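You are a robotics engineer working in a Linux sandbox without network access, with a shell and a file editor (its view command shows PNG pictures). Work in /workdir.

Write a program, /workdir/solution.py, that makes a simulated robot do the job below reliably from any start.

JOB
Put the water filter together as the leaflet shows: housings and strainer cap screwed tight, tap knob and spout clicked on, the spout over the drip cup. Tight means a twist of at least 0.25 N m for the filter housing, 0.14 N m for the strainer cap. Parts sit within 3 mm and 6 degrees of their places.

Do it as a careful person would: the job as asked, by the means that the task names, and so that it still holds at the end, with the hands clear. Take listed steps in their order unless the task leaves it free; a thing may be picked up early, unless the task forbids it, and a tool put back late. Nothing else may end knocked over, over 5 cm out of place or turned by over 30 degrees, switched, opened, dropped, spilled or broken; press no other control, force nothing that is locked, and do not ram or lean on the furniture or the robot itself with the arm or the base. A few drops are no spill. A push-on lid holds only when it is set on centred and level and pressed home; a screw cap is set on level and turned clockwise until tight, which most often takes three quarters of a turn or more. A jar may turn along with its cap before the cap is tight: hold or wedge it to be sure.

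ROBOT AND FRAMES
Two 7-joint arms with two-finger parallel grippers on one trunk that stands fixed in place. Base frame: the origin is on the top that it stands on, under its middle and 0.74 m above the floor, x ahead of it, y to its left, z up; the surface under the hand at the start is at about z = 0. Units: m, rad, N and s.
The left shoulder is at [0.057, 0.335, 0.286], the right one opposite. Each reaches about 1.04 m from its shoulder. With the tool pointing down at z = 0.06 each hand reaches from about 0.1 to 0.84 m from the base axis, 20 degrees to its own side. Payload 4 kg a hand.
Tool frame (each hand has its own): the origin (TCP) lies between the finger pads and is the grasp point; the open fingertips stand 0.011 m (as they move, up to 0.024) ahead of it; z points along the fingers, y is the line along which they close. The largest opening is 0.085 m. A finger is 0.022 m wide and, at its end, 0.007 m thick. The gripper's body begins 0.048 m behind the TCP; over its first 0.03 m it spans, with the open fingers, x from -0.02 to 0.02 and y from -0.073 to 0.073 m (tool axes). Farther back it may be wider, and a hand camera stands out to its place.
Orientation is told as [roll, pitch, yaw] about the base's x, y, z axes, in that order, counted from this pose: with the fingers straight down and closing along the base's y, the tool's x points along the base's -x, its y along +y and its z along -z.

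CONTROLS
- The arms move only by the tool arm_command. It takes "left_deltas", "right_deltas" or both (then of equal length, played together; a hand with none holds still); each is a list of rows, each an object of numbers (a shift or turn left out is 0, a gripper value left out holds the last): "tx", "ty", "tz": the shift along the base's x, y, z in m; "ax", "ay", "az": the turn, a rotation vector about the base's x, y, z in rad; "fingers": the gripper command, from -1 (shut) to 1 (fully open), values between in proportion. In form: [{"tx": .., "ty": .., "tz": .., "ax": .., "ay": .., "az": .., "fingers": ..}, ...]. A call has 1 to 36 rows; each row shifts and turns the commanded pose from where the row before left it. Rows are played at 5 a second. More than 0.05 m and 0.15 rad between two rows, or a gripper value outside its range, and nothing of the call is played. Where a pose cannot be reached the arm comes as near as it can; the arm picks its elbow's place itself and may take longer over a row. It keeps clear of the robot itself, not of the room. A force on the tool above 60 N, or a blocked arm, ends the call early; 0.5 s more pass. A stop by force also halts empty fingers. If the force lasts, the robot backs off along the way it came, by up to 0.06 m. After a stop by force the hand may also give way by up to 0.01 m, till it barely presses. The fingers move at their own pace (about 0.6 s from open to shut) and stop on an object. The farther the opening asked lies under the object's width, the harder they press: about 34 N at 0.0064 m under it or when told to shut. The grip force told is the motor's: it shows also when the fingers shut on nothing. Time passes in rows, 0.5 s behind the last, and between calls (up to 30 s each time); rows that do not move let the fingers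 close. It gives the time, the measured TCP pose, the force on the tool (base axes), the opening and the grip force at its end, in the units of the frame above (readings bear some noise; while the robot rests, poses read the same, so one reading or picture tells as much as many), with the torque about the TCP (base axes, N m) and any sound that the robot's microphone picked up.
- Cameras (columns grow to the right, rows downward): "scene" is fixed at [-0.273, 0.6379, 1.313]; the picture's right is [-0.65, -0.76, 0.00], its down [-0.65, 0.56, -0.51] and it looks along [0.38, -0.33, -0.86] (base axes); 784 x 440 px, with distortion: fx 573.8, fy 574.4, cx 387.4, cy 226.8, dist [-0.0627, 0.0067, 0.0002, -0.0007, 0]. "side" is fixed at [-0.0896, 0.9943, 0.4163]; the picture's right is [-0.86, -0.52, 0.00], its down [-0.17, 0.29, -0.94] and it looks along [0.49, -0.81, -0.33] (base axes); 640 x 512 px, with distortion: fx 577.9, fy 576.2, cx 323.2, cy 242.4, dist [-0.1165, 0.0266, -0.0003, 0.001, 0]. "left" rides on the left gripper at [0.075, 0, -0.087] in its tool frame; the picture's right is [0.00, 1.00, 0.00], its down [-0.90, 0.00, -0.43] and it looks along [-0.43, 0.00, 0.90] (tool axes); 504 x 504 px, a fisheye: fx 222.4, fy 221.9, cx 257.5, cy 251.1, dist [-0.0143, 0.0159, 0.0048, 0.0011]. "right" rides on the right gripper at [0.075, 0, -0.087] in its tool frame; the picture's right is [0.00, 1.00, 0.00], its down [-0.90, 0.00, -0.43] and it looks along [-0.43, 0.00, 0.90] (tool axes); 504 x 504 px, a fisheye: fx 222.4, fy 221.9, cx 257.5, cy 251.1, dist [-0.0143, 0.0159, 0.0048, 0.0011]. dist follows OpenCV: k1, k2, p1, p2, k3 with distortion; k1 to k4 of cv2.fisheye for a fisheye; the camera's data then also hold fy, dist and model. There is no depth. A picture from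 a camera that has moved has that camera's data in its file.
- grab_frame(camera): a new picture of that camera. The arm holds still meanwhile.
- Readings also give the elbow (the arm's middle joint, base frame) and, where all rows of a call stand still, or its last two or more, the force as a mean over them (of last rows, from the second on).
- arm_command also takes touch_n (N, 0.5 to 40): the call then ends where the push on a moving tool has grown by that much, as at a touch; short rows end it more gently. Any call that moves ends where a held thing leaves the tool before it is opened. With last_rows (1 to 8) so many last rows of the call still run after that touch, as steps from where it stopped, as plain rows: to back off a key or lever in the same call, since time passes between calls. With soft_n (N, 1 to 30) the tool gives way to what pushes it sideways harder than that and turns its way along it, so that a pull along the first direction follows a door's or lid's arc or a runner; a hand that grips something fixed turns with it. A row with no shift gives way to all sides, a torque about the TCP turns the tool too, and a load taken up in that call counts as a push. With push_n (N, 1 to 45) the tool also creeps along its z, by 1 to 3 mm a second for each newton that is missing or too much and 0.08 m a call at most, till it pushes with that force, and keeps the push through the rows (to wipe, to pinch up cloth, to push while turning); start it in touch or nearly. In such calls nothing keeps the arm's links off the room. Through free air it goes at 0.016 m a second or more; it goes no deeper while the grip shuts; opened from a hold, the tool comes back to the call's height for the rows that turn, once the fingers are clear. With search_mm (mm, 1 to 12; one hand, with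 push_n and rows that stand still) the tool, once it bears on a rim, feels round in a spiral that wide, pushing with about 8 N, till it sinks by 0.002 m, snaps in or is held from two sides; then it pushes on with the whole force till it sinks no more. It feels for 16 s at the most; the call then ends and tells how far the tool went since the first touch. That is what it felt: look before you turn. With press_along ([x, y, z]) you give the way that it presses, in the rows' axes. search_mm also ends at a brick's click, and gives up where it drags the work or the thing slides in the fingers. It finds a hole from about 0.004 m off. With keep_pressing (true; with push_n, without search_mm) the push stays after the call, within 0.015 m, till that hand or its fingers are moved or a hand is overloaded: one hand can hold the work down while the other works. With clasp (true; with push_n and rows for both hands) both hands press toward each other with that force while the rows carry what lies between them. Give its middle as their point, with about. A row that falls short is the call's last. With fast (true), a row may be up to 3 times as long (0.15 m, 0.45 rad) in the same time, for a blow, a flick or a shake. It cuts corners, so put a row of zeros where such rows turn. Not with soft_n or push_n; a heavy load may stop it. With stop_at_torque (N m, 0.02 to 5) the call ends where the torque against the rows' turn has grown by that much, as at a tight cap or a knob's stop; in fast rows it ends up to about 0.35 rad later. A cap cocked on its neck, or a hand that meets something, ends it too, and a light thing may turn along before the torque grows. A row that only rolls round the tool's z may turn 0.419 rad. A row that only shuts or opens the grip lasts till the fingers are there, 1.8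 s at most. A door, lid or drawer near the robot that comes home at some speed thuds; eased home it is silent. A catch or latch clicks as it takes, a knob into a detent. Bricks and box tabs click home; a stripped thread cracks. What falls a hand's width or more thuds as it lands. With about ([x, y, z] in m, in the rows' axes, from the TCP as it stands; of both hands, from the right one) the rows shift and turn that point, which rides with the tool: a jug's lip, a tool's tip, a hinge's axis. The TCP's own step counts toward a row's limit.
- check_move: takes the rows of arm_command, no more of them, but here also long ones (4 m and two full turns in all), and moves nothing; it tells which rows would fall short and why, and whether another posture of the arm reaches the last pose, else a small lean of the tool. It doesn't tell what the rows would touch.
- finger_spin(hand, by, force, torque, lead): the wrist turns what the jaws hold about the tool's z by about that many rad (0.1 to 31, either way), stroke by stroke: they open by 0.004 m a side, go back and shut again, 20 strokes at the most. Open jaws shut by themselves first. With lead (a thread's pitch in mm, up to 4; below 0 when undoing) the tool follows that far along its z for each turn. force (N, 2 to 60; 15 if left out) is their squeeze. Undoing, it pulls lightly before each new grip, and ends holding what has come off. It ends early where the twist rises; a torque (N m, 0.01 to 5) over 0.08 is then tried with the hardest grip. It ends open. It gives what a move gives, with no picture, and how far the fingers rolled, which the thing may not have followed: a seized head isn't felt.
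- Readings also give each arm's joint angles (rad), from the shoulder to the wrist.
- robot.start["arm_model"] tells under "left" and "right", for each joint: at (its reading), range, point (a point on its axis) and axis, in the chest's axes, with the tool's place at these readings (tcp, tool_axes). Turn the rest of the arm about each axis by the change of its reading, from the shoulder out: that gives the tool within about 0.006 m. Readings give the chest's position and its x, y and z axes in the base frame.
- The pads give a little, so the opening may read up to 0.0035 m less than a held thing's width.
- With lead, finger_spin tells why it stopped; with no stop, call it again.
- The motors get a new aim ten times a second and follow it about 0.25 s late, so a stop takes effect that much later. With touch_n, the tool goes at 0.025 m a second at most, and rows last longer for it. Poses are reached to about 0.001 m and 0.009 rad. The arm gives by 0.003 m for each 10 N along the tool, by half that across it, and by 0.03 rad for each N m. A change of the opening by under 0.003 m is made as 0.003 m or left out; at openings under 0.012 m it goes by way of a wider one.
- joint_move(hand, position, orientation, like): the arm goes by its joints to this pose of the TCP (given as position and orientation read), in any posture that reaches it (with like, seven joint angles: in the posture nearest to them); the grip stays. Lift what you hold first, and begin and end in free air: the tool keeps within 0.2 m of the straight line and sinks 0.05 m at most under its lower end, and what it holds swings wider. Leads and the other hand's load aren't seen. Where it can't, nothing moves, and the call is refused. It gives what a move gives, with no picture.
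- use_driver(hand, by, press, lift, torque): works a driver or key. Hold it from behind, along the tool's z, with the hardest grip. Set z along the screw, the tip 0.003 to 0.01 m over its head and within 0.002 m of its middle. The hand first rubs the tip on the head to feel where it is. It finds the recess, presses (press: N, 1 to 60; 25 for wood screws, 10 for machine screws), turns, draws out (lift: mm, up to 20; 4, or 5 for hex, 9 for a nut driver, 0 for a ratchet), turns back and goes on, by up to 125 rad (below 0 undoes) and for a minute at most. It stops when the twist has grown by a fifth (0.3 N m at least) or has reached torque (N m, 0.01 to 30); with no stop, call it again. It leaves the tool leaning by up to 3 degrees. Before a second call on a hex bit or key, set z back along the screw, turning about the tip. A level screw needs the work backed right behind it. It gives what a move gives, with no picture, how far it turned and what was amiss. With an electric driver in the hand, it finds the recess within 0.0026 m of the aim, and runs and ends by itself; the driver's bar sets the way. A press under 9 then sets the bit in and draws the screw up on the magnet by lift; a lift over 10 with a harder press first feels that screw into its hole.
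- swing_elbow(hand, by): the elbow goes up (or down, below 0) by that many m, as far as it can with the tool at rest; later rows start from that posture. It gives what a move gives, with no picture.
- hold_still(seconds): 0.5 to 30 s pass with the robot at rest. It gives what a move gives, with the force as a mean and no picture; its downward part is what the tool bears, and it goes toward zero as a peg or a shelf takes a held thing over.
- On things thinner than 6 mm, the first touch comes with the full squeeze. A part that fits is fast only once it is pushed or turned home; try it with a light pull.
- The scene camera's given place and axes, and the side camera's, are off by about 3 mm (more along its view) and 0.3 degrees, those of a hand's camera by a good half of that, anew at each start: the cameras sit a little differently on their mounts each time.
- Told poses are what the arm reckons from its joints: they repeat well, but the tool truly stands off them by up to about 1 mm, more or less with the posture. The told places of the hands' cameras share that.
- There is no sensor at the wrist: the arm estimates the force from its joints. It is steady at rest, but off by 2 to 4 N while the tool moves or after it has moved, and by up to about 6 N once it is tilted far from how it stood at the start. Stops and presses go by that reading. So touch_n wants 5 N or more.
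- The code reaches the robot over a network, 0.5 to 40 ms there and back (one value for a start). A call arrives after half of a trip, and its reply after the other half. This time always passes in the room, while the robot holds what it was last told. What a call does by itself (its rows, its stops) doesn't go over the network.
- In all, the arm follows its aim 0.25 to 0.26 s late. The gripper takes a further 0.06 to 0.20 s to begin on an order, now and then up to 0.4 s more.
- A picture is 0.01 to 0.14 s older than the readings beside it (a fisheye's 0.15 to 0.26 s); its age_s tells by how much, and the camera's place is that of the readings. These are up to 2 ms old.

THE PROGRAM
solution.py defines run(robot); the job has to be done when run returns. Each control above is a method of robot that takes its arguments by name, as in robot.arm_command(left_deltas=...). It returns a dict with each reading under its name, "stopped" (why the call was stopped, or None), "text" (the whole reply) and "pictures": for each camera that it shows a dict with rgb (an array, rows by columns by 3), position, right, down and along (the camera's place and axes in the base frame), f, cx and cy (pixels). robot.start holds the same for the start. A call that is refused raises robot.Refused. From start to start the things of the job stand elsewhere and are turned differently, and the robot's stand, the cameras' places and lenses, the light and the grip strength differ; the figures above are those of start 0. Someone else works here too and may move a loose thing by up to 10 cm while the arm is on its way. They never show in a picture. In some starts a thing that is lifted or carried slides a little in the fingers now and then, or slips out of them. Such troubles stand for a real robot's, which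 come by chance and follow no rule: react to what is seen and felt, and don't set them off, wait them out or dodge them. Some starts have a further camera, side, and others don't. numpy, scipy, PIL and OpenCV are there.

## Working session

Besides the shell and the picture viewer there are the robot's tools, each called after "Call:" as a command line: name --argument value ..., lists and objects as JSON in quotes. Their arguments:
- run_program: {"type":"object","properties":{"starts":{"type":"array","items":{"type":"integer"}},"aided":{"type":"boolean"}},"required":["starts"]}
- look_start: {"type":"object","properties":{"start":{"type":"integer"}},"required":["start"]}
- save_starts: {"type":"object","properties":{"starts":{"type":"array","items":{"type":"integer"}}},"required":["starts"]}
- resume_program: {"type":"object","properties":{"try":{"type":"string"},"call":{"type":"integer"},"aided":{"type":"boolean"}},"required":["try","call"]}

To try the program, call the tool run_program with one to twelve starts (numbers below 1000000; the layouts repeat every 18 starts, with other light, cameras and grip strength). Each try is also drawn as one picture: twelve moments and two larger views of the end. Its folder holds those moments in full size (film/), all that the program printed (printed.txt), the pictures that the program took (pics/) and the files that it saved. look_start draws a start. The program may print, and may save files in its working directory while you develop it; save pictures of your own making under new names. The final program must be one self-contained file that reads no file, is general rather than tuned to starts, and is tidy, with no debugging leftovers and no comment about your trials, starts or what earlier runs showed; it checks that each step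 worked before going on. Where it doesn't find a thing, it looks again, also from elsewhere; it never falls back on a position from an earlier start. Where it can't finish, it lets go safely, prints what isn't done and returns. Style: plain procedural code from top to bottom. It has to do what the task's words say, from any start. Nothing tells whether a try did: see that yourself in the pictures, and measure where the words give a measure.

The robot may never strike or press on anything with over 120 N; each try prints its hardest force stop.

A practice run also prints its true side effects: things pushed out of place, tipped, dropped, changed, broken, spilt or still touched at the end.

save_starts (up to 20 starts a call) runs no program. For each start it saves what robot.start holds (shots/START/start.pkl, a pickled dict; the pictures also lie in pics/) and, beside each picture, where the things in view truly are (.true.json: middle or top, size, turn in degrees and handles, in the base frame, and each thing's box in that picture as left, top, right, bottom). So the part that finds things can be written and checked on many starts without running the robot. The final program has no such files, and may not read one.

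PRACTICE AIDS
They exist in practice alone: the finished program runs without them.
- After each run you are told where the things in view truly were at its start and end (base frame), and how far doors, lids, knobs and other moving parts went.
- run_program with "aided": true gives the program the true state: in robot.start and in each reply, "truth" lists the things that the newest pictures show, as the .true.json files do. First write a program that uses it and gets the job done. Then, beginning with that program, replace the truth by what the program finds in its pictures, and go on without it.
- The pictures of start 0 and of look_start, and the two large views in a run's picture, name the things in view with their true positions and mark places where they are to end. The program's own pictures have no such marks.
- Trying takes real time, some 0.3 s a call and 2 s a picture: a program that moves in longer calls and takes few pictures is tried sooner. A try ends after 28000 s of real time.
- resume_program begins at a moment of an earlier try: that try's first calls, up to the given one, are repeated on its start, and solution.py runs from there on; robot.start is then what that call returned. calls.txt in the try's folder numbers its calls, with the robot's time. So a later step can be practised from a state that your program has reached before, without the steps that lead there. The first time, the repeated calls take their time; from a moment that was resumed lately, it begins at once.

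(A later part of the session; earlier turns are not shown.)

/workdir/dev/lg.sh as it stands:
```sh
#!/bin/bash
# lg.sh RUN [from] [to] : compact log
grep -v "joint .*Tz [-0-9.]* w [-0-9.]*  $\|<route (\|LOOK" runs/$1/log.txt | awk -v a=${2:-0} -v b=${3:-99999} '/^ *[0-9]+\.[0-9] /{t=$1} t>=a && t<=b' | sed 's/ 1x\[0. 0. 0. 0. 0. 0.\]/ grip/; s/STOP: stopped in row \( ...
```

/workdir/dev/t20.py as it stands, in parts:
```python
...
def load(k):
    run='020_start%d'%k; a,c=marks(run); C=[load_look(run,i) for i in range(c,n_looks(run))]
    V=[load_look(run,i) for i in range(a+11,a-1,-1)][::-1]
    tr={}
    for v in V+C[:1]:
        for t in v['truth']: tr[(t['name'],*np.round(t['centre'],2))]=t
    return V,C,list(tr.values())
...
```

```bash
cd /workdir; W=200 dev/lg.sh 024_start19 165 230; echo ......; W=200 dev/lg.sh 024_start22 305 370;  echo ......; W=200 dev/lg.sh 024_start22 630 720
```

```text
 171.1 <follow_load None ring@[388. 186. 156.] err [ 0.4 -0.4 0.6] tilt 7.5/7 m0.75 
 171.1 <follow_base True base@[351. 67. 30.] err [1. 0.3 0.5] tilt 0.0/0 yaw -91.8/-92.0 m0.85 
 172.1 #71 r 1x[-1.7 1.8 0.2 -3.9 -6.4 0.1] -> [407.3 169.5 173.4] F [ 0.3 -1.4 0.8] Tz 0.24 w 7.2 
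 175.2 #72 r 13x[ -0.1 0.4 -61.5 -0.2 -0. 0. ] {'touch_n': 7} -> [406.7 169.7 111.8] F [-1.6 -0.6 1.8] Tz 0.21 w 7.2 
 176.2 <follow_base True base@[351. 68. 30.] err [1.2 0.6 0.5] tilt 0.1/0 yaw -91.6/-92.0 m0.75 
 177.0 #75 r 1x[ 0.1 0.7 -0.1 0. 0.4 0.3] -> [407.2 169.8 112. ] F [-1.3 -1. 2.6] Tz 0.10 w 7.2 
 177.0 >set_down right <[407. 170.5 83.9] 2deg> 0.012 0.003 False
 178.7 #76 r 6x[ -0.2 0.7 -22.1 0.2 -0.4 0.3] {'touch_n': 7} -> [407.8 170.4 89.6] F [-0.8 -0.2 -0.5] Tz 0.13 w 7.2 
 181.0 #77 r 9x[ -0.8 0.1 -17.7 -0.1 -0.1 -0.3] {'touch_n': 6} -> [407.2 171.1 78.5] F [-1.8 -0.4 1.4] Tz 0.02 w 7.2 STOP9 touch
 181.0 <set_down True 
 182.4 #78 r grip -> [407.3 171.1 78.5] F [-1.3 0.3 1.5] Tz 0.00 w 14.8 
 183.8 #79 r 4x[-0.1 -0.5 20. 0. 0. 0. ] {'touch_n': 12} -> [406.6 170.6 98.7] F [-1.9 -0.8 1. ] Tz 0.02 w 14.8 
 184.5 #80 r 1x[ 0.4 -0.8 29.8 0. 0. 0. ] -> [407.5 169.7 127.8] F [-1. 0.2 0.4] Tz -0.01 w 14.8 
 185.4 #81 r 2x[-0.5 0.1 46.2 0. 0. 0. ] -> [406.5 169.3 174.4] F [-1. -0.6 0.8] Tz 0.26 w 14.8 
 185.4 <put True 
 185.4 <advance True [cpu 4.1]
 185.4 >advance 0
 185.4 >finish ring 0
 185.4 >press_ring ring
 185.4 >calibrate_hand right
 185.4 <calibrate_hand None True [ 1.1 -0. 1.9] [ 1.6 -0.5 -0.6] 
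 189.8 #83 r grip -> [388.6 186.8 173.9] F [-1.3 0.5 1.2] Tz 0.03 w 48.7 
 190.8 <follow_base True base@[351. 67. 30.] err [1.1 0. 0.9] tilt 0.2/0 yaw -91.8/-92.0 m0.90 
 191.6 #86 r 1x[ 0.4 -0.9 0.1 0. 0.1 -0. ] -> [389.5 186.2 174. ] F [-1.3 1.4 1.2] Tz 0.02 w 48.7 
 192.7 #87 r 3x[ -0.6 -0.3 -81.4 0. 0.1 -0. ] -> [388.9 185.4 92.6] F [-1. 0. 1.4] Tz 0.05 w 48.7 
 195.4 #88 r 11x[ -0. 0.5 -30. 0. 0.1 -0. ] {'touch_n': 10} -> [388.2 185.4 64.8] F [-2.4 -2.1 4.6] Tz 0.14 w 49.3 
 196.3 #89 r 1x[ 0.7 0.5 27.8 -0. 0.2 -0. ] -> [389.4 185.7 91. ] F [-1.1 -0.6 1.5] Tz 0.00 w 48.7 
 199.2 #90 r 12x[ -0.5 0.2 1.6 -0.3 -0.5 -90. ] -> [388.7 186.4 91.9] F [-1.9 0. 1.4] Tz 0.18 w 48.7 
 201.8 #91 r 10x[ 0.2 -0.5 -29.3 0. 0.2 0.3] {'touch_n': 10} -> [389.5 185.9 73.5] F [-1.1 0.7 2.3] Tz -0.05 w 49.9 STOP10 touch
 203.2 #92 r 4x[ -0.6 0. -10.9 0. 0.2 -0.4] {'touch_n': 10} -> [389.7 185.5 73.3] F [-1.2 -1.9 2.7] Tz -0.01 w 49.9 STOP4 touch
 203.9 #93 r 1x[-0.8 0.4 19.3 -0. -0.2 -0. ] -> [388.2 186.5 92.4] F [ 0.1 -0.1 -0.4] Tz -0.04 w 48.7 STOP1 the held thing left the tool; the commanded pose is now the measured one 
 205.0 #94 r 3x[ 0. 0. 81.6 0. 0. 0. ] -> [388. 186. 174.1] F [-0.8 -0.4 -1.1] Tz 0.10 w 48.7 
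 205.0 <press_ring False 
 206.0 <follow_base True base@[351. 67. 30.] err [1.1 0.5 1.5] tilt 0.2/0 yaw -91.8/-92.0 m0.89 
 206.0 <sits True ring@[389. 186. 39.] err [ 0.8 0.4 -8.6] tilt 0.2/20 m0.47 
 206.0 <finish None 
 206.0 <advance True 
 206.0 >advance 0
 206.0 >finish ring 0
 206.0 >press_ring ring
 206.0 >calibrate_hand right
 206.0 <calibrate_hand None True [ 1.1 -0. 1.9] [ 1.6 -0.5 -0.6] 
 211.6 #98 r grip -> [388.6 186.8 173.9] F [-1.8 -0.3 0.1] Tz 0.04 w 48.7 
 212.6 <follow_base True base@[351. 67. 30.] err [1. 0.2 0.5] tilt 0.1/0 yaw -91.8/-92.0 m0.90 
 213.4 #101 r 1x[ 0.2 -0.5 -0. -0. 0.1 0. ] -> [389.4 186.4 174. ] F [-2.6 0.1 -0.2] Tz 0.11 w 48.7 
 214.5 #102 r 3x[ -0.7 -0.3 -81. -0. 0.1 0. ] -> [388.1 185.5 92.8] F [-2.1 1.1 1.6] Tz 0.20 w 48.7 
 217.0 #103 r 10x[ 0.6 0.6 -29.8 -0.1 -0.4 -0. ] {'touch_n': 10} -> [389.7 186.7 63.4] F [0. 0.6 0.5] Tz 0.11 w 48.7 
 217.8 #104 r 1x[-1. -0.6 29.6 0.1 0. 0. ] -> [387.7 186.1 91.8] F [0.5 0.5 1.2] Tz -0.06 w 48.7 
 220.7 #105 r 12x[ 1. 0. 1.2 0.1 -0. -90.1] -> [389.3 186.7 93.8] F [-1. -2.1 0.5] Tz 0.04 w 48.7 
 223.4 #106 r 11x[ -0.6 -0.6 -30.8 -0.1 0.1 -0.1] {'touch_n': 10} -> [388.9 185.6 63. ] F [ 0.4 -1.1 1.3] Tz 0.24 w 48.7 
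 224.3 #107 r 2x[-0.2 0.5 30. -0. 0. 0.3] -> [388.4 186. 93.9] F [-1.8 -0.2 0.2] Tz 0.27 w 48.7 
 225.4 #108 r 3x[ 0. 0. 80.1 0. 0. 0. ] -> [389. 185.1 173.4] F [-1.5 -0.6 -0.1] Tz 0.04 w 48.7 
 225.4 <press_ring True 
 226.4 <follow_base True base@[351. 68. 30.] err [1.1 0.6 1.4] tilt 0.2/0 yaw -91.7/-92.0 m0.88 
 226.4 <sits True ring@[389. 187. 39.] err [2.7 0.6 0.4] tilt 0.2/0 m0.65 
 226.4 <finish None 
 226.4 <advance True 
 226.4 >advance 1
 226.4 <plan_move (1.763,left,<[ 258.8 -211.5 36.5] 7deg>,0.007,None) [cpu 1.1]
 226.4 <plan_move (2.444,left,<[276.6 466.7 35.2] 16deg>,0.007,None) 
 226.4 >pick ring left <[ 258.8 -211.5 36.5] 7deg> 0.007
 226.4 >calibrate_hand left
......
 325.8 <calibrate_hand None True [-0.6 1.2 0.2] [-0.2 -1. -0.3] 
 331.5 #173 l grip -> [ 321.7 -210. 174.2] F [-0.9 0.9 1.5] Tz 0.01 w 48.7 
 332.5 <follow_base True base@[ 287. -172. 29.] err [-0.2 0.2 -0. ] tilt 0.0/0 yaw -88.2/-88.0 m0.83 
 333.3 #176 l 1x[ 0.3 -0.7 -0.2 -0.2 -0.1 0.2] -> [ 321.7 -209.7 173.9] F [-0.5 0.7 1.7] Tz -0.02 w 48.7 
 334.4 #177 l 3x[ 0.3 -1. -82.2 0.3 0.1 -0.3] -> [ 322.4 -211.6 91.8] F [0.3 0. 1.5] Tz -0.02 w 48.7 
 337.0 #178 l 11x[ -0.4 0.9 -30.1 0.1 0. -0.2] {'touch_n': 10} -> [ 322.4 -211.8 74.3] F [ 0.5 -0.3 3.9] Tz 0.11 w 50.5 STOP10 touch
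 338.5 #179 l 5x[ -0.4 1.1 -12.6 -0.1 0. 0.2] {'touch_n': 10} -> [ 322.1 -211.6 74. ] F [ 0.2 -0.8 2.6] Tz 0.08 w 50.5 STOP5 touch
 339.3 #180 l 1x[-0.1 0.9 17.7 0.2 0.1 0.4] -> [ 322.2 -209.4 91.6] F [-0.2 0.4 -0.2] Tz 0.00 w 48.7 STOP1 the held thing left the tool; the commanded pose is now the measured one 
 342.2 #181 l 12x[ -0.2 -1.3 0.1 -0.3 0.1 -90.2] -> [ 322.8 -210.5 91.4] F [ 0.5 -1.2 1.4] Tz -0.04 w 48.7 
 344.7 #182 l 10x[ -0.8 -0.2 -29.7 0. -0.1 -0. ] {'touch_n': 10} -> [ 321.6 -211.1 62.5] F [-0.4 -1. 3.4] Tz 0.04 w 48.7 
 345.4 #183 l 1x[ 0.4 0.4 29.2 0.1 0. -0. ] -> [ 320.9 -209.8 90.7] F [ 1.8 -1.2 -0.5] Tz 0.10 w 48.7 
 346.6 #184 l 3x[ 0. 0. 83.3 0. 0. 0. ] -> [ 321.6 -210.5 174.1] F [ 1. -1.6 -0.6] Tz -0.02 w 48.7 
 346.6 <press_ring False 
 347.6 <follow_base True base@[ 287. -172. 29.] err [-0.4 0.2 -0.2] tilt 0.0/0 yaw -88.4/-88.0 m0.83 
 347.6 <sits True ring@[ 322. -211. 38.] err [ -1.3 0.1 -10.8] tilt 0.0/24 m0.52 
 347.6 <finish None 
 347.6 <advance True 
 347.6 >advance 2
 347.6 >finish ring 2
 347.6 >press_ring ring
 347.6 >calibrate_hand left
 347.6 <calibrate_hand None True [-0.6 1.2 0.2] [-0.2 -1. -0.3] 
 353.1 #188 l grip -> [ 321.7 -210.8 174.1] F [ 0.1 -1.3 0.3] Tz -0.01 w 48.7 
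 354.1 <follow_base True base@[ 287. -172. 29.] err [-0.4 0. -0.1] tilt 0.0/0 yaw -88.2/-88.0 m0.86 
 354.9 #191 l 1x[ 0.1 -0.1 -0.2 0.1 -0. -0. ] -> [ 321.7 -210.8 174.2] F [ 0.1 -1.3 0.3] Tz -0.02 w 48.7 
 356.0 #192 l 3x[ 0.1 -0.1 -82.4 0.1 -0. -0. ] -> [ 321.3 -210.9 91.1] F [-0.1 -1.6 1.1] Tz 0.15 w 48.7 
 358.4 #193 l 10x[ 0.5 -0. -29.3 -0.2 -0.2 -0.1] {'touch_n': 10} -> [ 322.7 -211.8 74.4] F [ 0.1 -0.4 2.9] Tz 0.13 w 49.9 STOP9 touch
 359.8 #194 l 5x[ -0.9 0.9 -12.6 -0.2 -0.1 0. ] {'touch_n': 10} -> [ 322.7 -211.9 74. ] F [-0.1 -0.6 2.8] Tz 0.14 w 50.5 STOP5 touch
 360.6 #195 l 1x[-0.9 1. 17.8 -0.1 0.3 0. ] -> [ 321.3 -209.2 90.5] F [ 1. -0.6 -0.8] Tz -0.01 w 48.7 STOP1 the held thing left the tool; the commanded pose is now the measured one 
 363.5 #196 l 12x[ 0.5 -1.7 1.3 0.1 -0.3 -90. ] -> [ 321.5 -210.3 91.6] F [ 0.2 -0.7 1.1] Tz 0.05 w 48.7 
 366.0 #197 l 10x[ 0.3 -0.6 -29.8 0. 0.1 0.1] {'touch_n': 10} -> [ 321.6 -211.2 62.4] F [ 0.1 -1.1 2.7] Tz 0.07 w 48.7 
 366.8 #198 l 1x[ 0.2 0.3 29.4 0.1 0.2 0.1] -> [ 321.7 -210.9 90.9] F [-0.1 -1.1 -0.2] Tz -0.01 w 48.7 
 367.9 #199 l 3x[ 0. 0. 83.1 0. 0. 0. ] -> [ 321.4 -211.2 174.3] F [ 1.5 -1.3 -0.5] Tz 0.01 w 48.7 
 367.9 <press_ring False 
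 368.9 <follow_base True base@[ 287. -172. 29.] err [-0.3 0. -0.2] tilt 0.0/0 yaw -88.4/-88.0 m0.81 
 368.9 <sits True ring@[ 322. -211. 38.] err [ -2.2 0. -11.7] tilt 0.0/24 m0.52 
 368.9 <finish None 
 368.9 <advance True 
 368.9 >advance 2
 368.9 >finish ring 2
 368.9 >press_ring ring
 368.9 >calibrate_hand left
 368.9 <calibrate_hand None True [-0.6 1.2 0.2] [-0.2 -1. -0.3] 
......
 630.5 #380 l 12x[ 0.1 -0.9 -0.5 -0.1 -0.1 -89.9] -> [ 322.4 -210.9 92.7] F [ 0.5 -0.5 -0.5] Tz 0.02 w 48.7 
 632.9 #381 l 11x[ -0.6 0.6 -30.8 0.1 0.1 -0.1] {'touch_n': 10} -> [ 321.8 -211. 75.2] F [ 1.7 -0.8 2.7] Tz 0.13 w 49.3 STOP10 touch
 634.4 #382 l 5x[ 0. 0.7 -13.3 0.1 -0.1 -0.1] {'touch_n': 10} -> [ 322.1 -211.1 75.1] F [ 1.2 -0.4 3.2] Tz 0.12 w 49.6 STOP5 touch
 635.2 #383 l 1x[-0.3 0.8 16.8 0.3 -0. -0.1] -> [ 320.6 -209.7 91.1] F [ 1. -1.4 0.8] Tz 0.22 w 48.7 
 636.4 #384 l 3x[ 0. 0. 82.9 0. 0. 0. ] -> [ 320.4 -210.2 174.7] F [ 0.3 -0.6 -1. ] Tz 0.06 w 48.7 
 636.4 <press_ring False 
 637.4 <follow_base True base@[ 287. -172. 29.] err [-0.3 -0.6 -0.3] tilt 0.0/0 yaw -88.3/-88.0 m0.81 
 637.4 <sits False ring@[ 322. -211. 38.] err [ -0.1 -1.6 -10.8] tilt 0.0/23 m0.35 
 637.4 >find_again ring
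 667.2 <find_parts (ring) ring@[ 322. -208. 49.] err [-0.1 1.4 0.3] tilt 22.8/23 m0.80 
 667.2 <find_again None 
 667.2 <finish None 
 667.2 <advance True 
 667.2 >advance 2
 667.2 <plan_move (2.23,left,<[ 316.7 -230.5 80.2] 1deg>,0.007,None) 
 667.2 >pick ring left <[ 316.7 -230.5 80.2] 1deg> 0.007
 667.2 >calibrate_hand left
 667.2 <calibrate_hand None True [-0.6 1.2 0.2] [-0.2 -1. -0.3] 
 682.9 #403 l grip -> [ 316.7 -231.7 174. ] F [1.3 0.1 1.6] Tz 0.11 w 14.9 
 683.9 <follow_parts None ring@[ 321. -209. 47.] err [-1.1 0.2 -1.8] tilt 21.5/23 m0.78 
 686.5 #406 l 10x[ -2.1 -2.8 -46.5 1.2 0.1 -2.4] {'touch_n': 7} -> [ 314.9 -234.1 127.4] F [-0.6 -1.1 1.6] Tz 0.05 w 14.9 
 687.6 <follow_parts None ring@[ 321. -208. 47.] err [-1.3 0.5 -2.3] tilt 21.1/23 m0.73 
 688.5 #409 l 1x[-1.9 -0. -0.7 0.6 -0.6 -1.9] -> [ 312.8 -234.7 127.1] F [-0.5 -1.4 -0.4] Tz 0.10 w 14.9 
 691.3 #410 l 11x[ 0.7 2.9 -50.2 -0.1 0.1 0. ] {'touch_n': 7} -> [ 313.4 -231.2 76.6] F [ 1. -0.6 2. ] Tz 0.16 w 14.9 
 692.2 #411 l grip -> [ 314.7 -230.6 77.4] F [2.4 0.5 2.5] Tz 0.08 w 8.1 
 693.7 #412 l 5x[-1.3 -0.6 24.2 -0.1 0.1 0. ] {'touch_n': 12} -> [ 312. -231.8 100.9] F [ 0.8 0.3 -0.4] Tz 0.11 w 8.1 
 695.3 #413 l 5x[ 1.4 0.6 91.2 0.5 -0.2 -0. ] -> [ 313.4 -230.8 191.9] F [ 1.8 0.4 -0.9] Tz 0.04 w 8.1 
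 695.3 <pick True 
 695.3 >put ring left <[ 321.9 -210.6 38.2] 0deg> <[40. 34. 38.5] 0deg>
 701.4 <follow_load None ring@[ 322. -209. 152.] err [ 1.8 0.8 -1.8] tilt 1.1/3 m0.79 
 701.4 <follow_base True base@[ 287. -171. 29.] err [-0.3 -0.4 -0. ] tilt 0.0/0 yaw -88.4/-88.0 m0.83 
 702.2 #418 l 1x[-0.3 -1.6 0.3 0.8 -0.7 0.2] -> [ 289.9 -201.3 171.8] F [ 0.7 0.2 -0.1] Tz -0.01 w 8.1 
 705.4 #419 l 13x[ 0.5 -0. -62.1 0. 0.2 -0.2] {'touch_n': 7} -> [ 290. -201.6 109.2] F [-0.3 0.1 0.2] Tz 0.21 w 8.1 
 706.4 <follow_base True base@[ 287. -172. 30.] err [-0.3 -0.6 0.6] tilt 0.0/0 yaw -88.4/-88.0 m0.68 
 707.1 #422 l 1x[ 0.4 -0.1 0.9 -0. 0.1 0.2] -> [ 290.6 -201.3 110.9] F [ 1.2 -0.4 -1.8] Tz 0.16 w 8.1 
 707.1 >set_down left <[ 290.5 -201.6 82.3] 25deg> 0.012 0.003 False
 708.9 #423 l 6x[ -0.1 -0.3 -22.6 -0. -0.2 -0. ] {'touch_n': 7} -> [ 290.2 -201.5 86.7] F [-0.5 -0.1 2.1] Tz 0.13 w 8.1 
 711.2 #424 l 9x[ 0.3 -0.1 -16.4 -0.1 -0.1 -0. ] {'touch_n': 6} -> [ 290.1 -202. 74. ] F [0.3 1.7 6. ] Tz 0.09 w 8.1 
 711.2 <set_down True 
 713.1 #425 l grip -> [ 290. -202. 74.] F [0.8 0.2 1.3] Tz 0.05 w 14.3 
 714.4 #426 l 4x[-8.1 2.4 18.2 0. 0. 0. ] {'touch_n': 12} -> [ 282.5 -199.2 89.6] F [2.5 0. 0.6] Tz -0.06 w 14.3 
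 715.3 #427 l 2x[-12.6 3.2 29.8 0. 0. 0. ] -> [ 269.1 -196. 119.5] F [ 0.7 0.6 -2.2] Tz -0.07 w 14.3 
 716.2 #428 l 2x[ 0.8 -0. 52.3 0. 0. 0.1] -> [ 270.8 -195.5 171.8] F [ 0.7 1.7 -0.9] Tz -0.01 w 14.3 
 716.2 <put True 
 716.2 <advance True [cpu 1.5]
 716.2 >advance 2
 716.2 >finish ring 2
 716.2 >press_ring ring
 716.2 >calibrate_hand left
 716.2 <calibrate_hand None True [-0.6 1.2 0.2] [-0.2 -1. -0.3] 
```

```bash
cd /workdir; cat dev/trk.py; cat > dev/trk2.py <<'EOF'
# trk2.py RUN name : true place of a thing over the looks (only changes)
import sys,pickle,glob,numpy as np
run,name=sys.argv[1],sys.argv[2]; last=None
for f in sorted(glob.glob('/workdir/runs/%s/looks/*.pkl'%run)):
    pic,hand,rd,state,tr=pickle.load(open(f,'rb'))
    s=sorted((tuple(np.round(np.array(t['centre'])*1000).astype(int).tolist()),t['tilt'],t['yaw']) for t in tr if name in t['name'])
    if s and s!=last: print(f[-7:-4],'%.0f'%rd['time'],hand[0],s); last=s
EOF
python dev/trk2.py 024_start22 spout; python dev/trk2.py 024_start19 spout;  W=200 dev/lg.sh 024_start22 1530 1630
```

```text
import re,sys,numpy as np
np.set_printoptions(precision=2,suppress=True)
A=[];B=[];S=[]
for run in sys.argv[1:]:
    prev=None; chain=[]
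    for l in open('/workdir/runs/%s/log.txt'%run):
        m=re.search(r'#\d+ (arm_c|joint) (.) (?:(\d+)x\[(.*?)\])?.*-> \[(.*?)\] F',l)
        if not m: continue
        p=np.array(m.group(5).split(),float)
        if m.group(1)=='joint' or 'STOP' in l or 'push' in l or 'torque' in l:
            if len(chain)>3: S.append(np.array(chain))
            chain=[]; prev=(m.group(2),p); cmd=p; continue
        d=np.array(m.group(4).split(),float)
        if prev and prev[0]==m.group(2) and abs(d[3:]).max()<10:
            cmd=cmd+d[:3]; A.append(np.r_[p-prev[1]-d[:3],np.linalg.norm(d[:3])/int(m.group(3)),np.linalg.norm(d[:3])]); chain.append(p-cmd)
        else: cmd=p
        prev=(m.group(2),p)
A=np.array(A)
for nm,sel in (('still',A[:,4]==0),('small',(A[:,4]>0)&(A[:,4]<5)),('slow',(A[:,4]>5)&(A[:,3]<5.5)),('fast',A[:,3]>5.5)): print(nm,sel.sum(),'mean',A[sel,:3].mean(0),'std',A[sel,:3].std(0))
for k in range(6): print(k,np.array([s[k] for s in S if len(s)>k]).std(0),len([s for s in S if len(s)>k]))
for s in S[:8]: print(s.T)
000 17 l [((334, -608, 71), 2, -87.0)]
011 76 r [((270, -552, 11), 0, -87.0), ((334, -608, 71), 2, -87.0)]
012 111 r [((334, -608, 71), 2, -87.0)]
021 199 r [((270, -552, 11), 0, -87.0), ((334, -608, 71), 2, -87.0)]
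023 219 r [((334, -608, 71), 2, -87.0)]
075 788 r [((270, -552, 11), 0, -87.0), ((334, -608, 71), 2, -87.0)]
076 803 r [((334, -608, 71), 2, -87.0)]
096 1183 r [((270, -552, 11), 0, -87.0), ((334, -608, 71), 2, -87.0)]
097 1189 r [((270, -552, 11), 0, -87.0), ((334, -604, 71), 2, -93.0)]
098 1211 r [((341, -208, 202), 8, 0.0)]
099 1216 r [((342, -207, 131), 8, 0.0)]
100 1232 r [((369, -272, 32), 97, -168.0)]
101 1328 r [((369, -274, 30), 97, -167.0)]
111 1422 l [((369, -275, 30), 97, -167.0)]
112 1547 l [((368, -278, 27), 97, -169.0)]
113 1558 r [((269, -554, 11), 0, -88.0), ((368, -278, 27), 97, -169.0)]
115 1579 r [((368, -278, 27), 97, -169.0)]
118 1612 r [((269, -554, 11), 0, -88.0), ((368, -278, 27), 97, -169.0)]
123 1655 r [((368, -278, 27), 97, -169.0)]
128 1679 r [((269, -554, 11), 0, -88.0), ((368, -278, 27), 97, -169.0)]
129 1691 l [((368, -278, 27), 97, -169.0)]
135 1744 r [((269, -554, 11), 0, -88.0), ((368, -278, 27), 97, -169.0)]
137 1763 r [((368, -278, 27), 97, -169.0)]
145 1815 r [((269, -554, 11), 0, -88.0), ((368, -278, 27), 97, -169.0)]
146 1827 l [((368, -278, 27), 97, -169.0)]
161 1939 r [((269, -554, 11), 0, -88.0), ((368, -278, 27), 97, -169.0)]
162 1950 l [((368, -278, 27), 97, -169.0)]
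179 2046 r [((269, -554, 11), 0, -88.0), ((368, -278, 27), 97, -169.0)]
180 2060 r [((368, -278, 27), 97, -169.0)]
185 2084 r [((269, -554, 11), 0, -88.0), ((368, -278, 27), 97, -169.0)]
186 2095 l [((368, -278, 27), 97, -169.0)]
000 22 l [((411, -351, 71), 2, -89.0)]
006 57 r [((350, -292, 11), 0, -89.0), ((411, -351, 71), 2, -89.0)]
008 68 r [((411, -351, 71), 2, -89.0)]
009 72 r [((350, -292, 11), 0, -89.0), ((411, -351, 71), 2, -89.0)]
011 80 r [((411, -351, 71), 2, -89.0)]
026 264 l [((350, -292, 11), 0, -89.0), ((411, -351, 71), 2, -89.0)]
028 282 l [((411, -351, 71), 2, -89.0)]
059 618 r [((350, -292, 11), 0, -89.0), ((411, -351, 71), 2, -89.0)]
060 632 r [((411, -351, 71), 2, -89.0)]
079 1017 l [((350, -292, 11), 0, -89.0), ((411, -351, 71), 2, -89.0)]
081 1036 l [((411, -351, 71), 2, -89.0)]
089 1135 r [((350, -292, 11), 0, -89.0), ((411, -351, 71), 2, -89.0)]
091 1147 r [((411, -351, 71), 2, -89.0)]
092 1150 r [((350, -292, 11), 0, -89.0), ((411, -351, 71), 2, -89.0)]
094 1159 r [((411, -351, 71), 2, -89.0)]
114 1478 l [((350, -292, 11), 0, -89.0), ((411, -351, 71), 2, -89.0)]
118 1528 r [((411, -351, 71), 2, -89.0)]
125 1578 r [((350, -292, 11), 0, -89.0), ((411, -351, 71), 2, -89.0)]
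127 1588 r [((411, -351, 71), 2, -89.0)]
128 1592 r [((350, -292, 11), 0, -89.0), ((411, -351, 71), 2, -89.0)]
129 1603 r [((411, -351, 71), 2, -89.0)]
133 1755 r [((350, -292, 11), 0, -89.0), ((411, -351, 71), 2, -89.0)]
135 1772 r [((411, -351, 71), 2, -89.0)]
138 1814 r [((350, -292, 11), 0, -89.0), ((411, -351, 71), 2, -89.0)]
144 1865 r [((348, -63, 212), 1, -91.0)]
145 1871 r [((349, -62, 126), 4, -93.0)]
146 1880 r [((272, -100, 276), 5, 59.0), ((349, -293, 11), 0, -89.0)]
147 1884 r [((349, -293, 11), 0, -89.0), ((350, -188, 277), 5, 0.0)]
148 1890 r [((462, -100, 297), 5, -90.0)]
149 1894 r [((330, -362, 277), 5, -180.0), ((349, -293, 11), 0, -89.0)]
150 1899 r [((351, -62, 208), 8, -94.0)]
151 1905 r [((354, -63, 122), 9, -92.0)]
152 1928 r [((349, -182, 17), 97, 93.0)]
153 1934 r [((349, -293, 11), 0, -89.0), ((349, -182, 17), 97, 93.0)]
1531.0 #855 l 12x[ 0. 0. -0.5 0. 0. -90. ] {'stop_at_torque': 0.33} -> [233.7 -53. 84. ] F [ 3.4 -0.2 0.3] Tz 0.24 w 35.7 
1531.9 #856 l grip -> [232.8 -53.3 84.1] F [ 1.1 -0.7 0. ] Tz 0.03 w 46.8 
1534.8 #857 l 12x[-0.1 0.2 0. 0. 0. 90. ] -> [233.2 -53.1 84.9] F [-1.2 -0.2 0.1] Tz 0.02 w 46.8 
1536.5 #858 l grip -> [233.4 -53.5 84.1] F [ 1.1 -3. -0.9] Tz 0.03 w 35.7 
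1537.6 #859 l 12x[ 0. 0. 0. 0. 0. -90.] {'stop_at_torque': 0.33} -> [233.2 -53.5 84.2] F [ 0. -2.1 0.9] Tz -0.15 w 35.3 STOP3 torque
1538.5 #860 l grip -> [234.2 -52.6 83.8] F [ 0.3 -1.3 -0.6] Tz 0.04 w 47.7 
1539.4 #861 l 2x[ 0.7 0.4 -6.3 0.1 0.3 11.4] -> [234.1 -53. 77.9] F [ 0.6 -1.3 1.7] Tz -0.06 w 47.7 
1541.1 #862 l grip -> [234.8 -52.1 78.3] F [-0.4 -1. 1.7] Tz -0.01 w 35.7 
1542.2 #863 l 12x[ 0. 0. 0. 0. 0. -90.] {'stop_at_torque': 0.33} -> [235.1 -52.1 78.3] F [ 0.5 -2.3 1.1] Tz -0.08 w 35.3 STOP3 torque
1543.1 #864 l grip -> [235. -52. 78.2] F [ 0. -2.7 1.1] Tz 0.06 w 47.1 
1544.6 #865 l 5x[-0. -0.1 20. 0. 0. 0. ] {'touch_n': 12} -> [235.2 -52.4 98.7] F [-0.5 -1.2 -1.2] Tz -0.06 w 47.1 
1545.4 #866 l 1x[-0.2 0.2 29.5 0. 0. 0. ] -> [234.6 -51.8 128.4] F [ 0.6 -1.1 -0.2] Tz -0.12 w 47.1 
1546.3 #867 l 2x[ 0.4 -0.4 45.6 0.1 0.1 0.1] -> [235.2 -52. 173.7] F [ 1.6 -1.5 -0.4] Tz -0.01 w 47.1 
1546.3 <screw True turns 3 
1547.3 <follow_base True base@[ 287. -172. 29.] err [ 0.3 -0.1 -0.4] tilt 0.1/0 yaw -88.5/-88.0 m0.84 
1547.3 <finish None 
1547.3 <advance True 
1547.3 >advance 11
1547.3 <plan_move (3.387,right,<[ 270.6 -508.3 35.1] 20deg>,0.032,None) 
1547.3 >pick knob right <[ 270.6 -508.3 35.1] 20deg> 0.032
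1547.3 >calibrate_hand right
1547.3 <calibrate_hand None True [ 1.3 1.7 -0.7] [-1.1 -0.1 -0.5] 
1557.4 #873 r grip -> [ 287.8 -508.6 172.4] F [ 1.5 0.7 -2.7] Tz 0.04 w 43.7 
1558.4 <follow_parts None knob@[ 263. -508. 15.] err [ 0.8 2. -0.1] tilt 0.0/0 m0.69 
1562.8 #876 r 19x[ -1.7 0.6 -90.2 -0.3 0.1 -0.2] {'touch_n': 7} -> [ 285.7 -508.2 82.8] F [ 2.4 -1.7 -1.2] Tz 0.04 w 43.7 
1563.9 <follow_parts None knob@[ 263. -509. 15.] err [ 1.2 1.4 -0.1] tilt 0.0/0 m0.68 
1564.7 #879 r 1x[ 0.6 -0.4 -1.1 0. 0. 0.1] -> [ 286.3 -509.2 82.1] F [ 2.8 -1.7 -1.5] Tz 0.04 w 43.7 
1567.2 #880 r 10x[-16.9 0.6 -47. 0. 0. 0.1] {'touch_n': 7} -> [ 269.6 -507.7 35.1] F [ 2.4 -0.9 -1.4] Tz -0.08 w 43.7 
1568.3 #881 r grip -> [ 269.5 -507.6 35. ] F [ 2.1 -0.9 -1.5] Tz 0.00 w 31.9 
1570.0 #882 r 6x[ 0.1 -0.1 25.1 0. 0. 0. ] {'touch_n': 12} -> [ 268.9 -507.7 60.3] F [ 2.9 -0.8 -2.2] Tz -0.13 w 31.9 
1572.0 #883 r 7x[ 0.7 0. 120.9 0. 0.1 -0. ] -> [ 270. -507. 181.6] F [ 1.2 -0.3 -2.9] Tz -0.06 w 31.9 
1572.0 <pick True 
1572.0 >put knob right <[ 238.4 -213.4 50.6] 0deg> <[ 40. -50. 51.] 0deg>
1579.2 <follow_load None knob@[ 239. -213. 160.] err [-0.3 1.2 -0.8] tilt 0.3/1 m0.62 
1579.2 <follow_base True base@[ 287. -171. 29.] err [-0.2 0.8 0.2] tilt 0.0/0 yaw -88.3/-88.0 m0.74 
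1580.0 #888 r 1x[-0.9 0.2 1.3 -0.2 -0.2 0.2] -> [ 234.2 -207.8 182.6] F [ 2. -2.3 -0.7] Tz -0.11 w 31.6 
1583.9 #889 r 17x[ -0.1 -0.1 -82.5 -0.2 -0.2 0.2] {'touch_n': 7} -> [ 234. -208.2 98.9] F [ 0.1 -0.2 -0.2] Tz 0.01 w 31.6 
1584.9 <follow_base True base@[ 287. -171. 30.] err [-0.4 0.7 0.5] tilt 0.1/0 yaw -88.2/-88.0 m0.71 
1585.7 #892 r 1x[-0.1 0.1 1.5 -0.2 0.1 -0. ] -> [ 233.7 -207. 100.7] F [ 0.8 0.3 -0.8] Tz -0.05 w 31.6 
1585.7 >set_down right <[ 234. -208.1 72.5] 20deg> 0.004 0.004 True
1587.4 #893 r 6x[ 0.3 -1.1 -22.2 0.4 0.2 0. ] {'touch_n': 7} -> [ 233.9 -208.9 78.6] F [ 0.9 -0.7 -1.3] Tz 0.03 w 31.6 
1588.6 #894 r 6x[ 0.1 0.8 -10.1 -0.2 0.1 -0. ] {'touch_n': 6} -> [ 234.1 -208.2 77.9] F [ 1.1 -1.7 -1.1] Tz -0.01 w 31.6 STOP3 touch
1591.6 #895 r 6x[0. 0. 0. 0. 0. 0.] {'push_n': 9, 'press_along': [0, 0, -1], 'search_mm': 5} -> [ 234. -207.7 71.5] F [ 1.6 -2.4 0.1] Tz 0.01 w 31.6 STOP6 it sank and bears again, or is held from two 
1592.7 #896 r 2x[ 0. 0. -3. 0. 0. 0.] {'touch_n': 6} -> [ 234. -207.6 71.6] F [ 1.8 -2.7 0. ] Tz 0.01 w 31.6 STOP2 touch
1592.7 <set_down True 
1592.7 >click_home right
1594.4 #897 r 6x[0. 0. 0. 0. 0. 0.] {'push_n': 24, 'press_along': [0, 0, -1]} -> [ 233.9 -207. 70. ] F [ 1.7 -2.6 23.2] Tz 0.12 w 31.6 HEARD snap
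1594.4 <click_home True 
1596.2 #898 r grip -> [ 233.9 -207. 69.9] F [ 1.6 -3.1 -0.2] Tz 0.10 w 42.5 
1597.7 #899 r 5x[-3.8 6. 18.7 0. 0. 0. ] {'touch_n': 12} -> [ 229.6 -201.8 81.7] F [ 3.4 -1.1 -1.7] Tz -0.24 w 42.5 
1598.6 #900 r 2x[-5.2 9.9 34.9 -0.6 -0.2 -0.1] -> [ 224.8 -192. 116.6] F [ 1.8 -2.9 -0.5] Tz -0.09 w 42.5 
1599.5 #901 r 2x[-0.4 0.1 55.8 0.3 -0.3 -0.1] -> [ 224.2 -191.9 172.4] F [ 0.9 -0.9 -0.7] Tz -0.06 w 42.5 
1599.5 <put True 
1599.5 <advance True [cpu 1.1]
1599.5 >advance 11
1599.5 >finish knob 11
1600.6 <follow_base True base@[ 287. -171. 29.] err [-0.4 0.7 0.2] tilt 0.0/0 yaw -88.3/-88.0 m0.79 
1600.6 <finish None 
1600.6 <advance True 
1600.6 >advance 12
1600.6 <plan_move (1.99,right,<[ 558.2 -555.9 32. ] 10deg>,0.048,None) 
1600.6 >pick cup right <[ 558.2 -555.9 32. ] 10deg> 0.048
1600.6 >calibrate_hand right
1600.6 <calibrate_hand None True [ 1.3 1.7 -0.7] [-1.1 -0.1 -0.5] 
1611.2 #907 r grip -> [ 564. -562.4 173.5] F [ 0.4 -0.3 -3.4] Tz 0.05 w 59.5 
1612.2 <follow_parts None cup@[ 557. -556. 12.] err [ 0.5 2.5 -0.1] tilt 0.0/0 m0.87 
1616.6 #910 r 19x[ 0.9 -1.9 -92.3 -0. -0.3 -0.3] {'touch_n': 7} -> [ 563.5 -564.5 79.6] F [ 2.2 -0.9 -2.7] Tz 0.02 w 59.5 
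1617.6 <follow_parts None cup@[ 558. -556. 12.] err [ 0.6 1.9 -0.1] tilt 0.0/0 m0.88 
1618.4 #913 r 1x[ 1.4 -0.2 0.8 -0.2 0.2 0.3] -> [ 564.7 -564.6 81.2] F [ 2.4 -0.8 -4.1] Tz 0.12 w 59.5 
1620.9 #914 r 10x[ -5.3 6.3 -49.3 0.1 0.2 -0.2] {'touch_n': 7} -> [ 560.2 -558.6 31.8] F [ 2.2 0.2 -2.9] Tz -0.01 w 59.5 
1622.1 #915 r grip -> [ 560.2 -558.6 32.1] F [ 1.7 -0.2 -2.8] Tz 0.02 w 47.7 
1623.6 #916 r 5x[ 0. 0. 24.7 -0. 0. 0.5] {'touch_n': 12} -> [ 560.3 -559. 56.9] F [ 1.9 -0.3 -2.5] Tz 0.04 w 47.7 
1625.2 #917 r 7x[ -0.1 0.4 125. -0.1 -0.1 -0. ] -> [ 560.2 -557.9 165.7] F [ 1.8 -1.1 -3.6] Tz 0.04 w 37.5 STOP7 the held thing left the tool; the commanded pose is now the measured one 
1625.2 <pick True 
1625.2 >put cup right <[ 252.4 -302.3 48.2] 0deg> <[130. -38. 48.] 0deg>
1625.2 <put False 
1625.2 >put_aside cup right
1625.2 >let_go right
1625.9 #918 r 1x[0. 0. 8.3 0. 0. 0. ] -> [ 560.1 -557.9 174.2] F [ 1.4 -1.3 -4. ] Tz -0.06 w 37.5 
1625.9 <let_go None 
```

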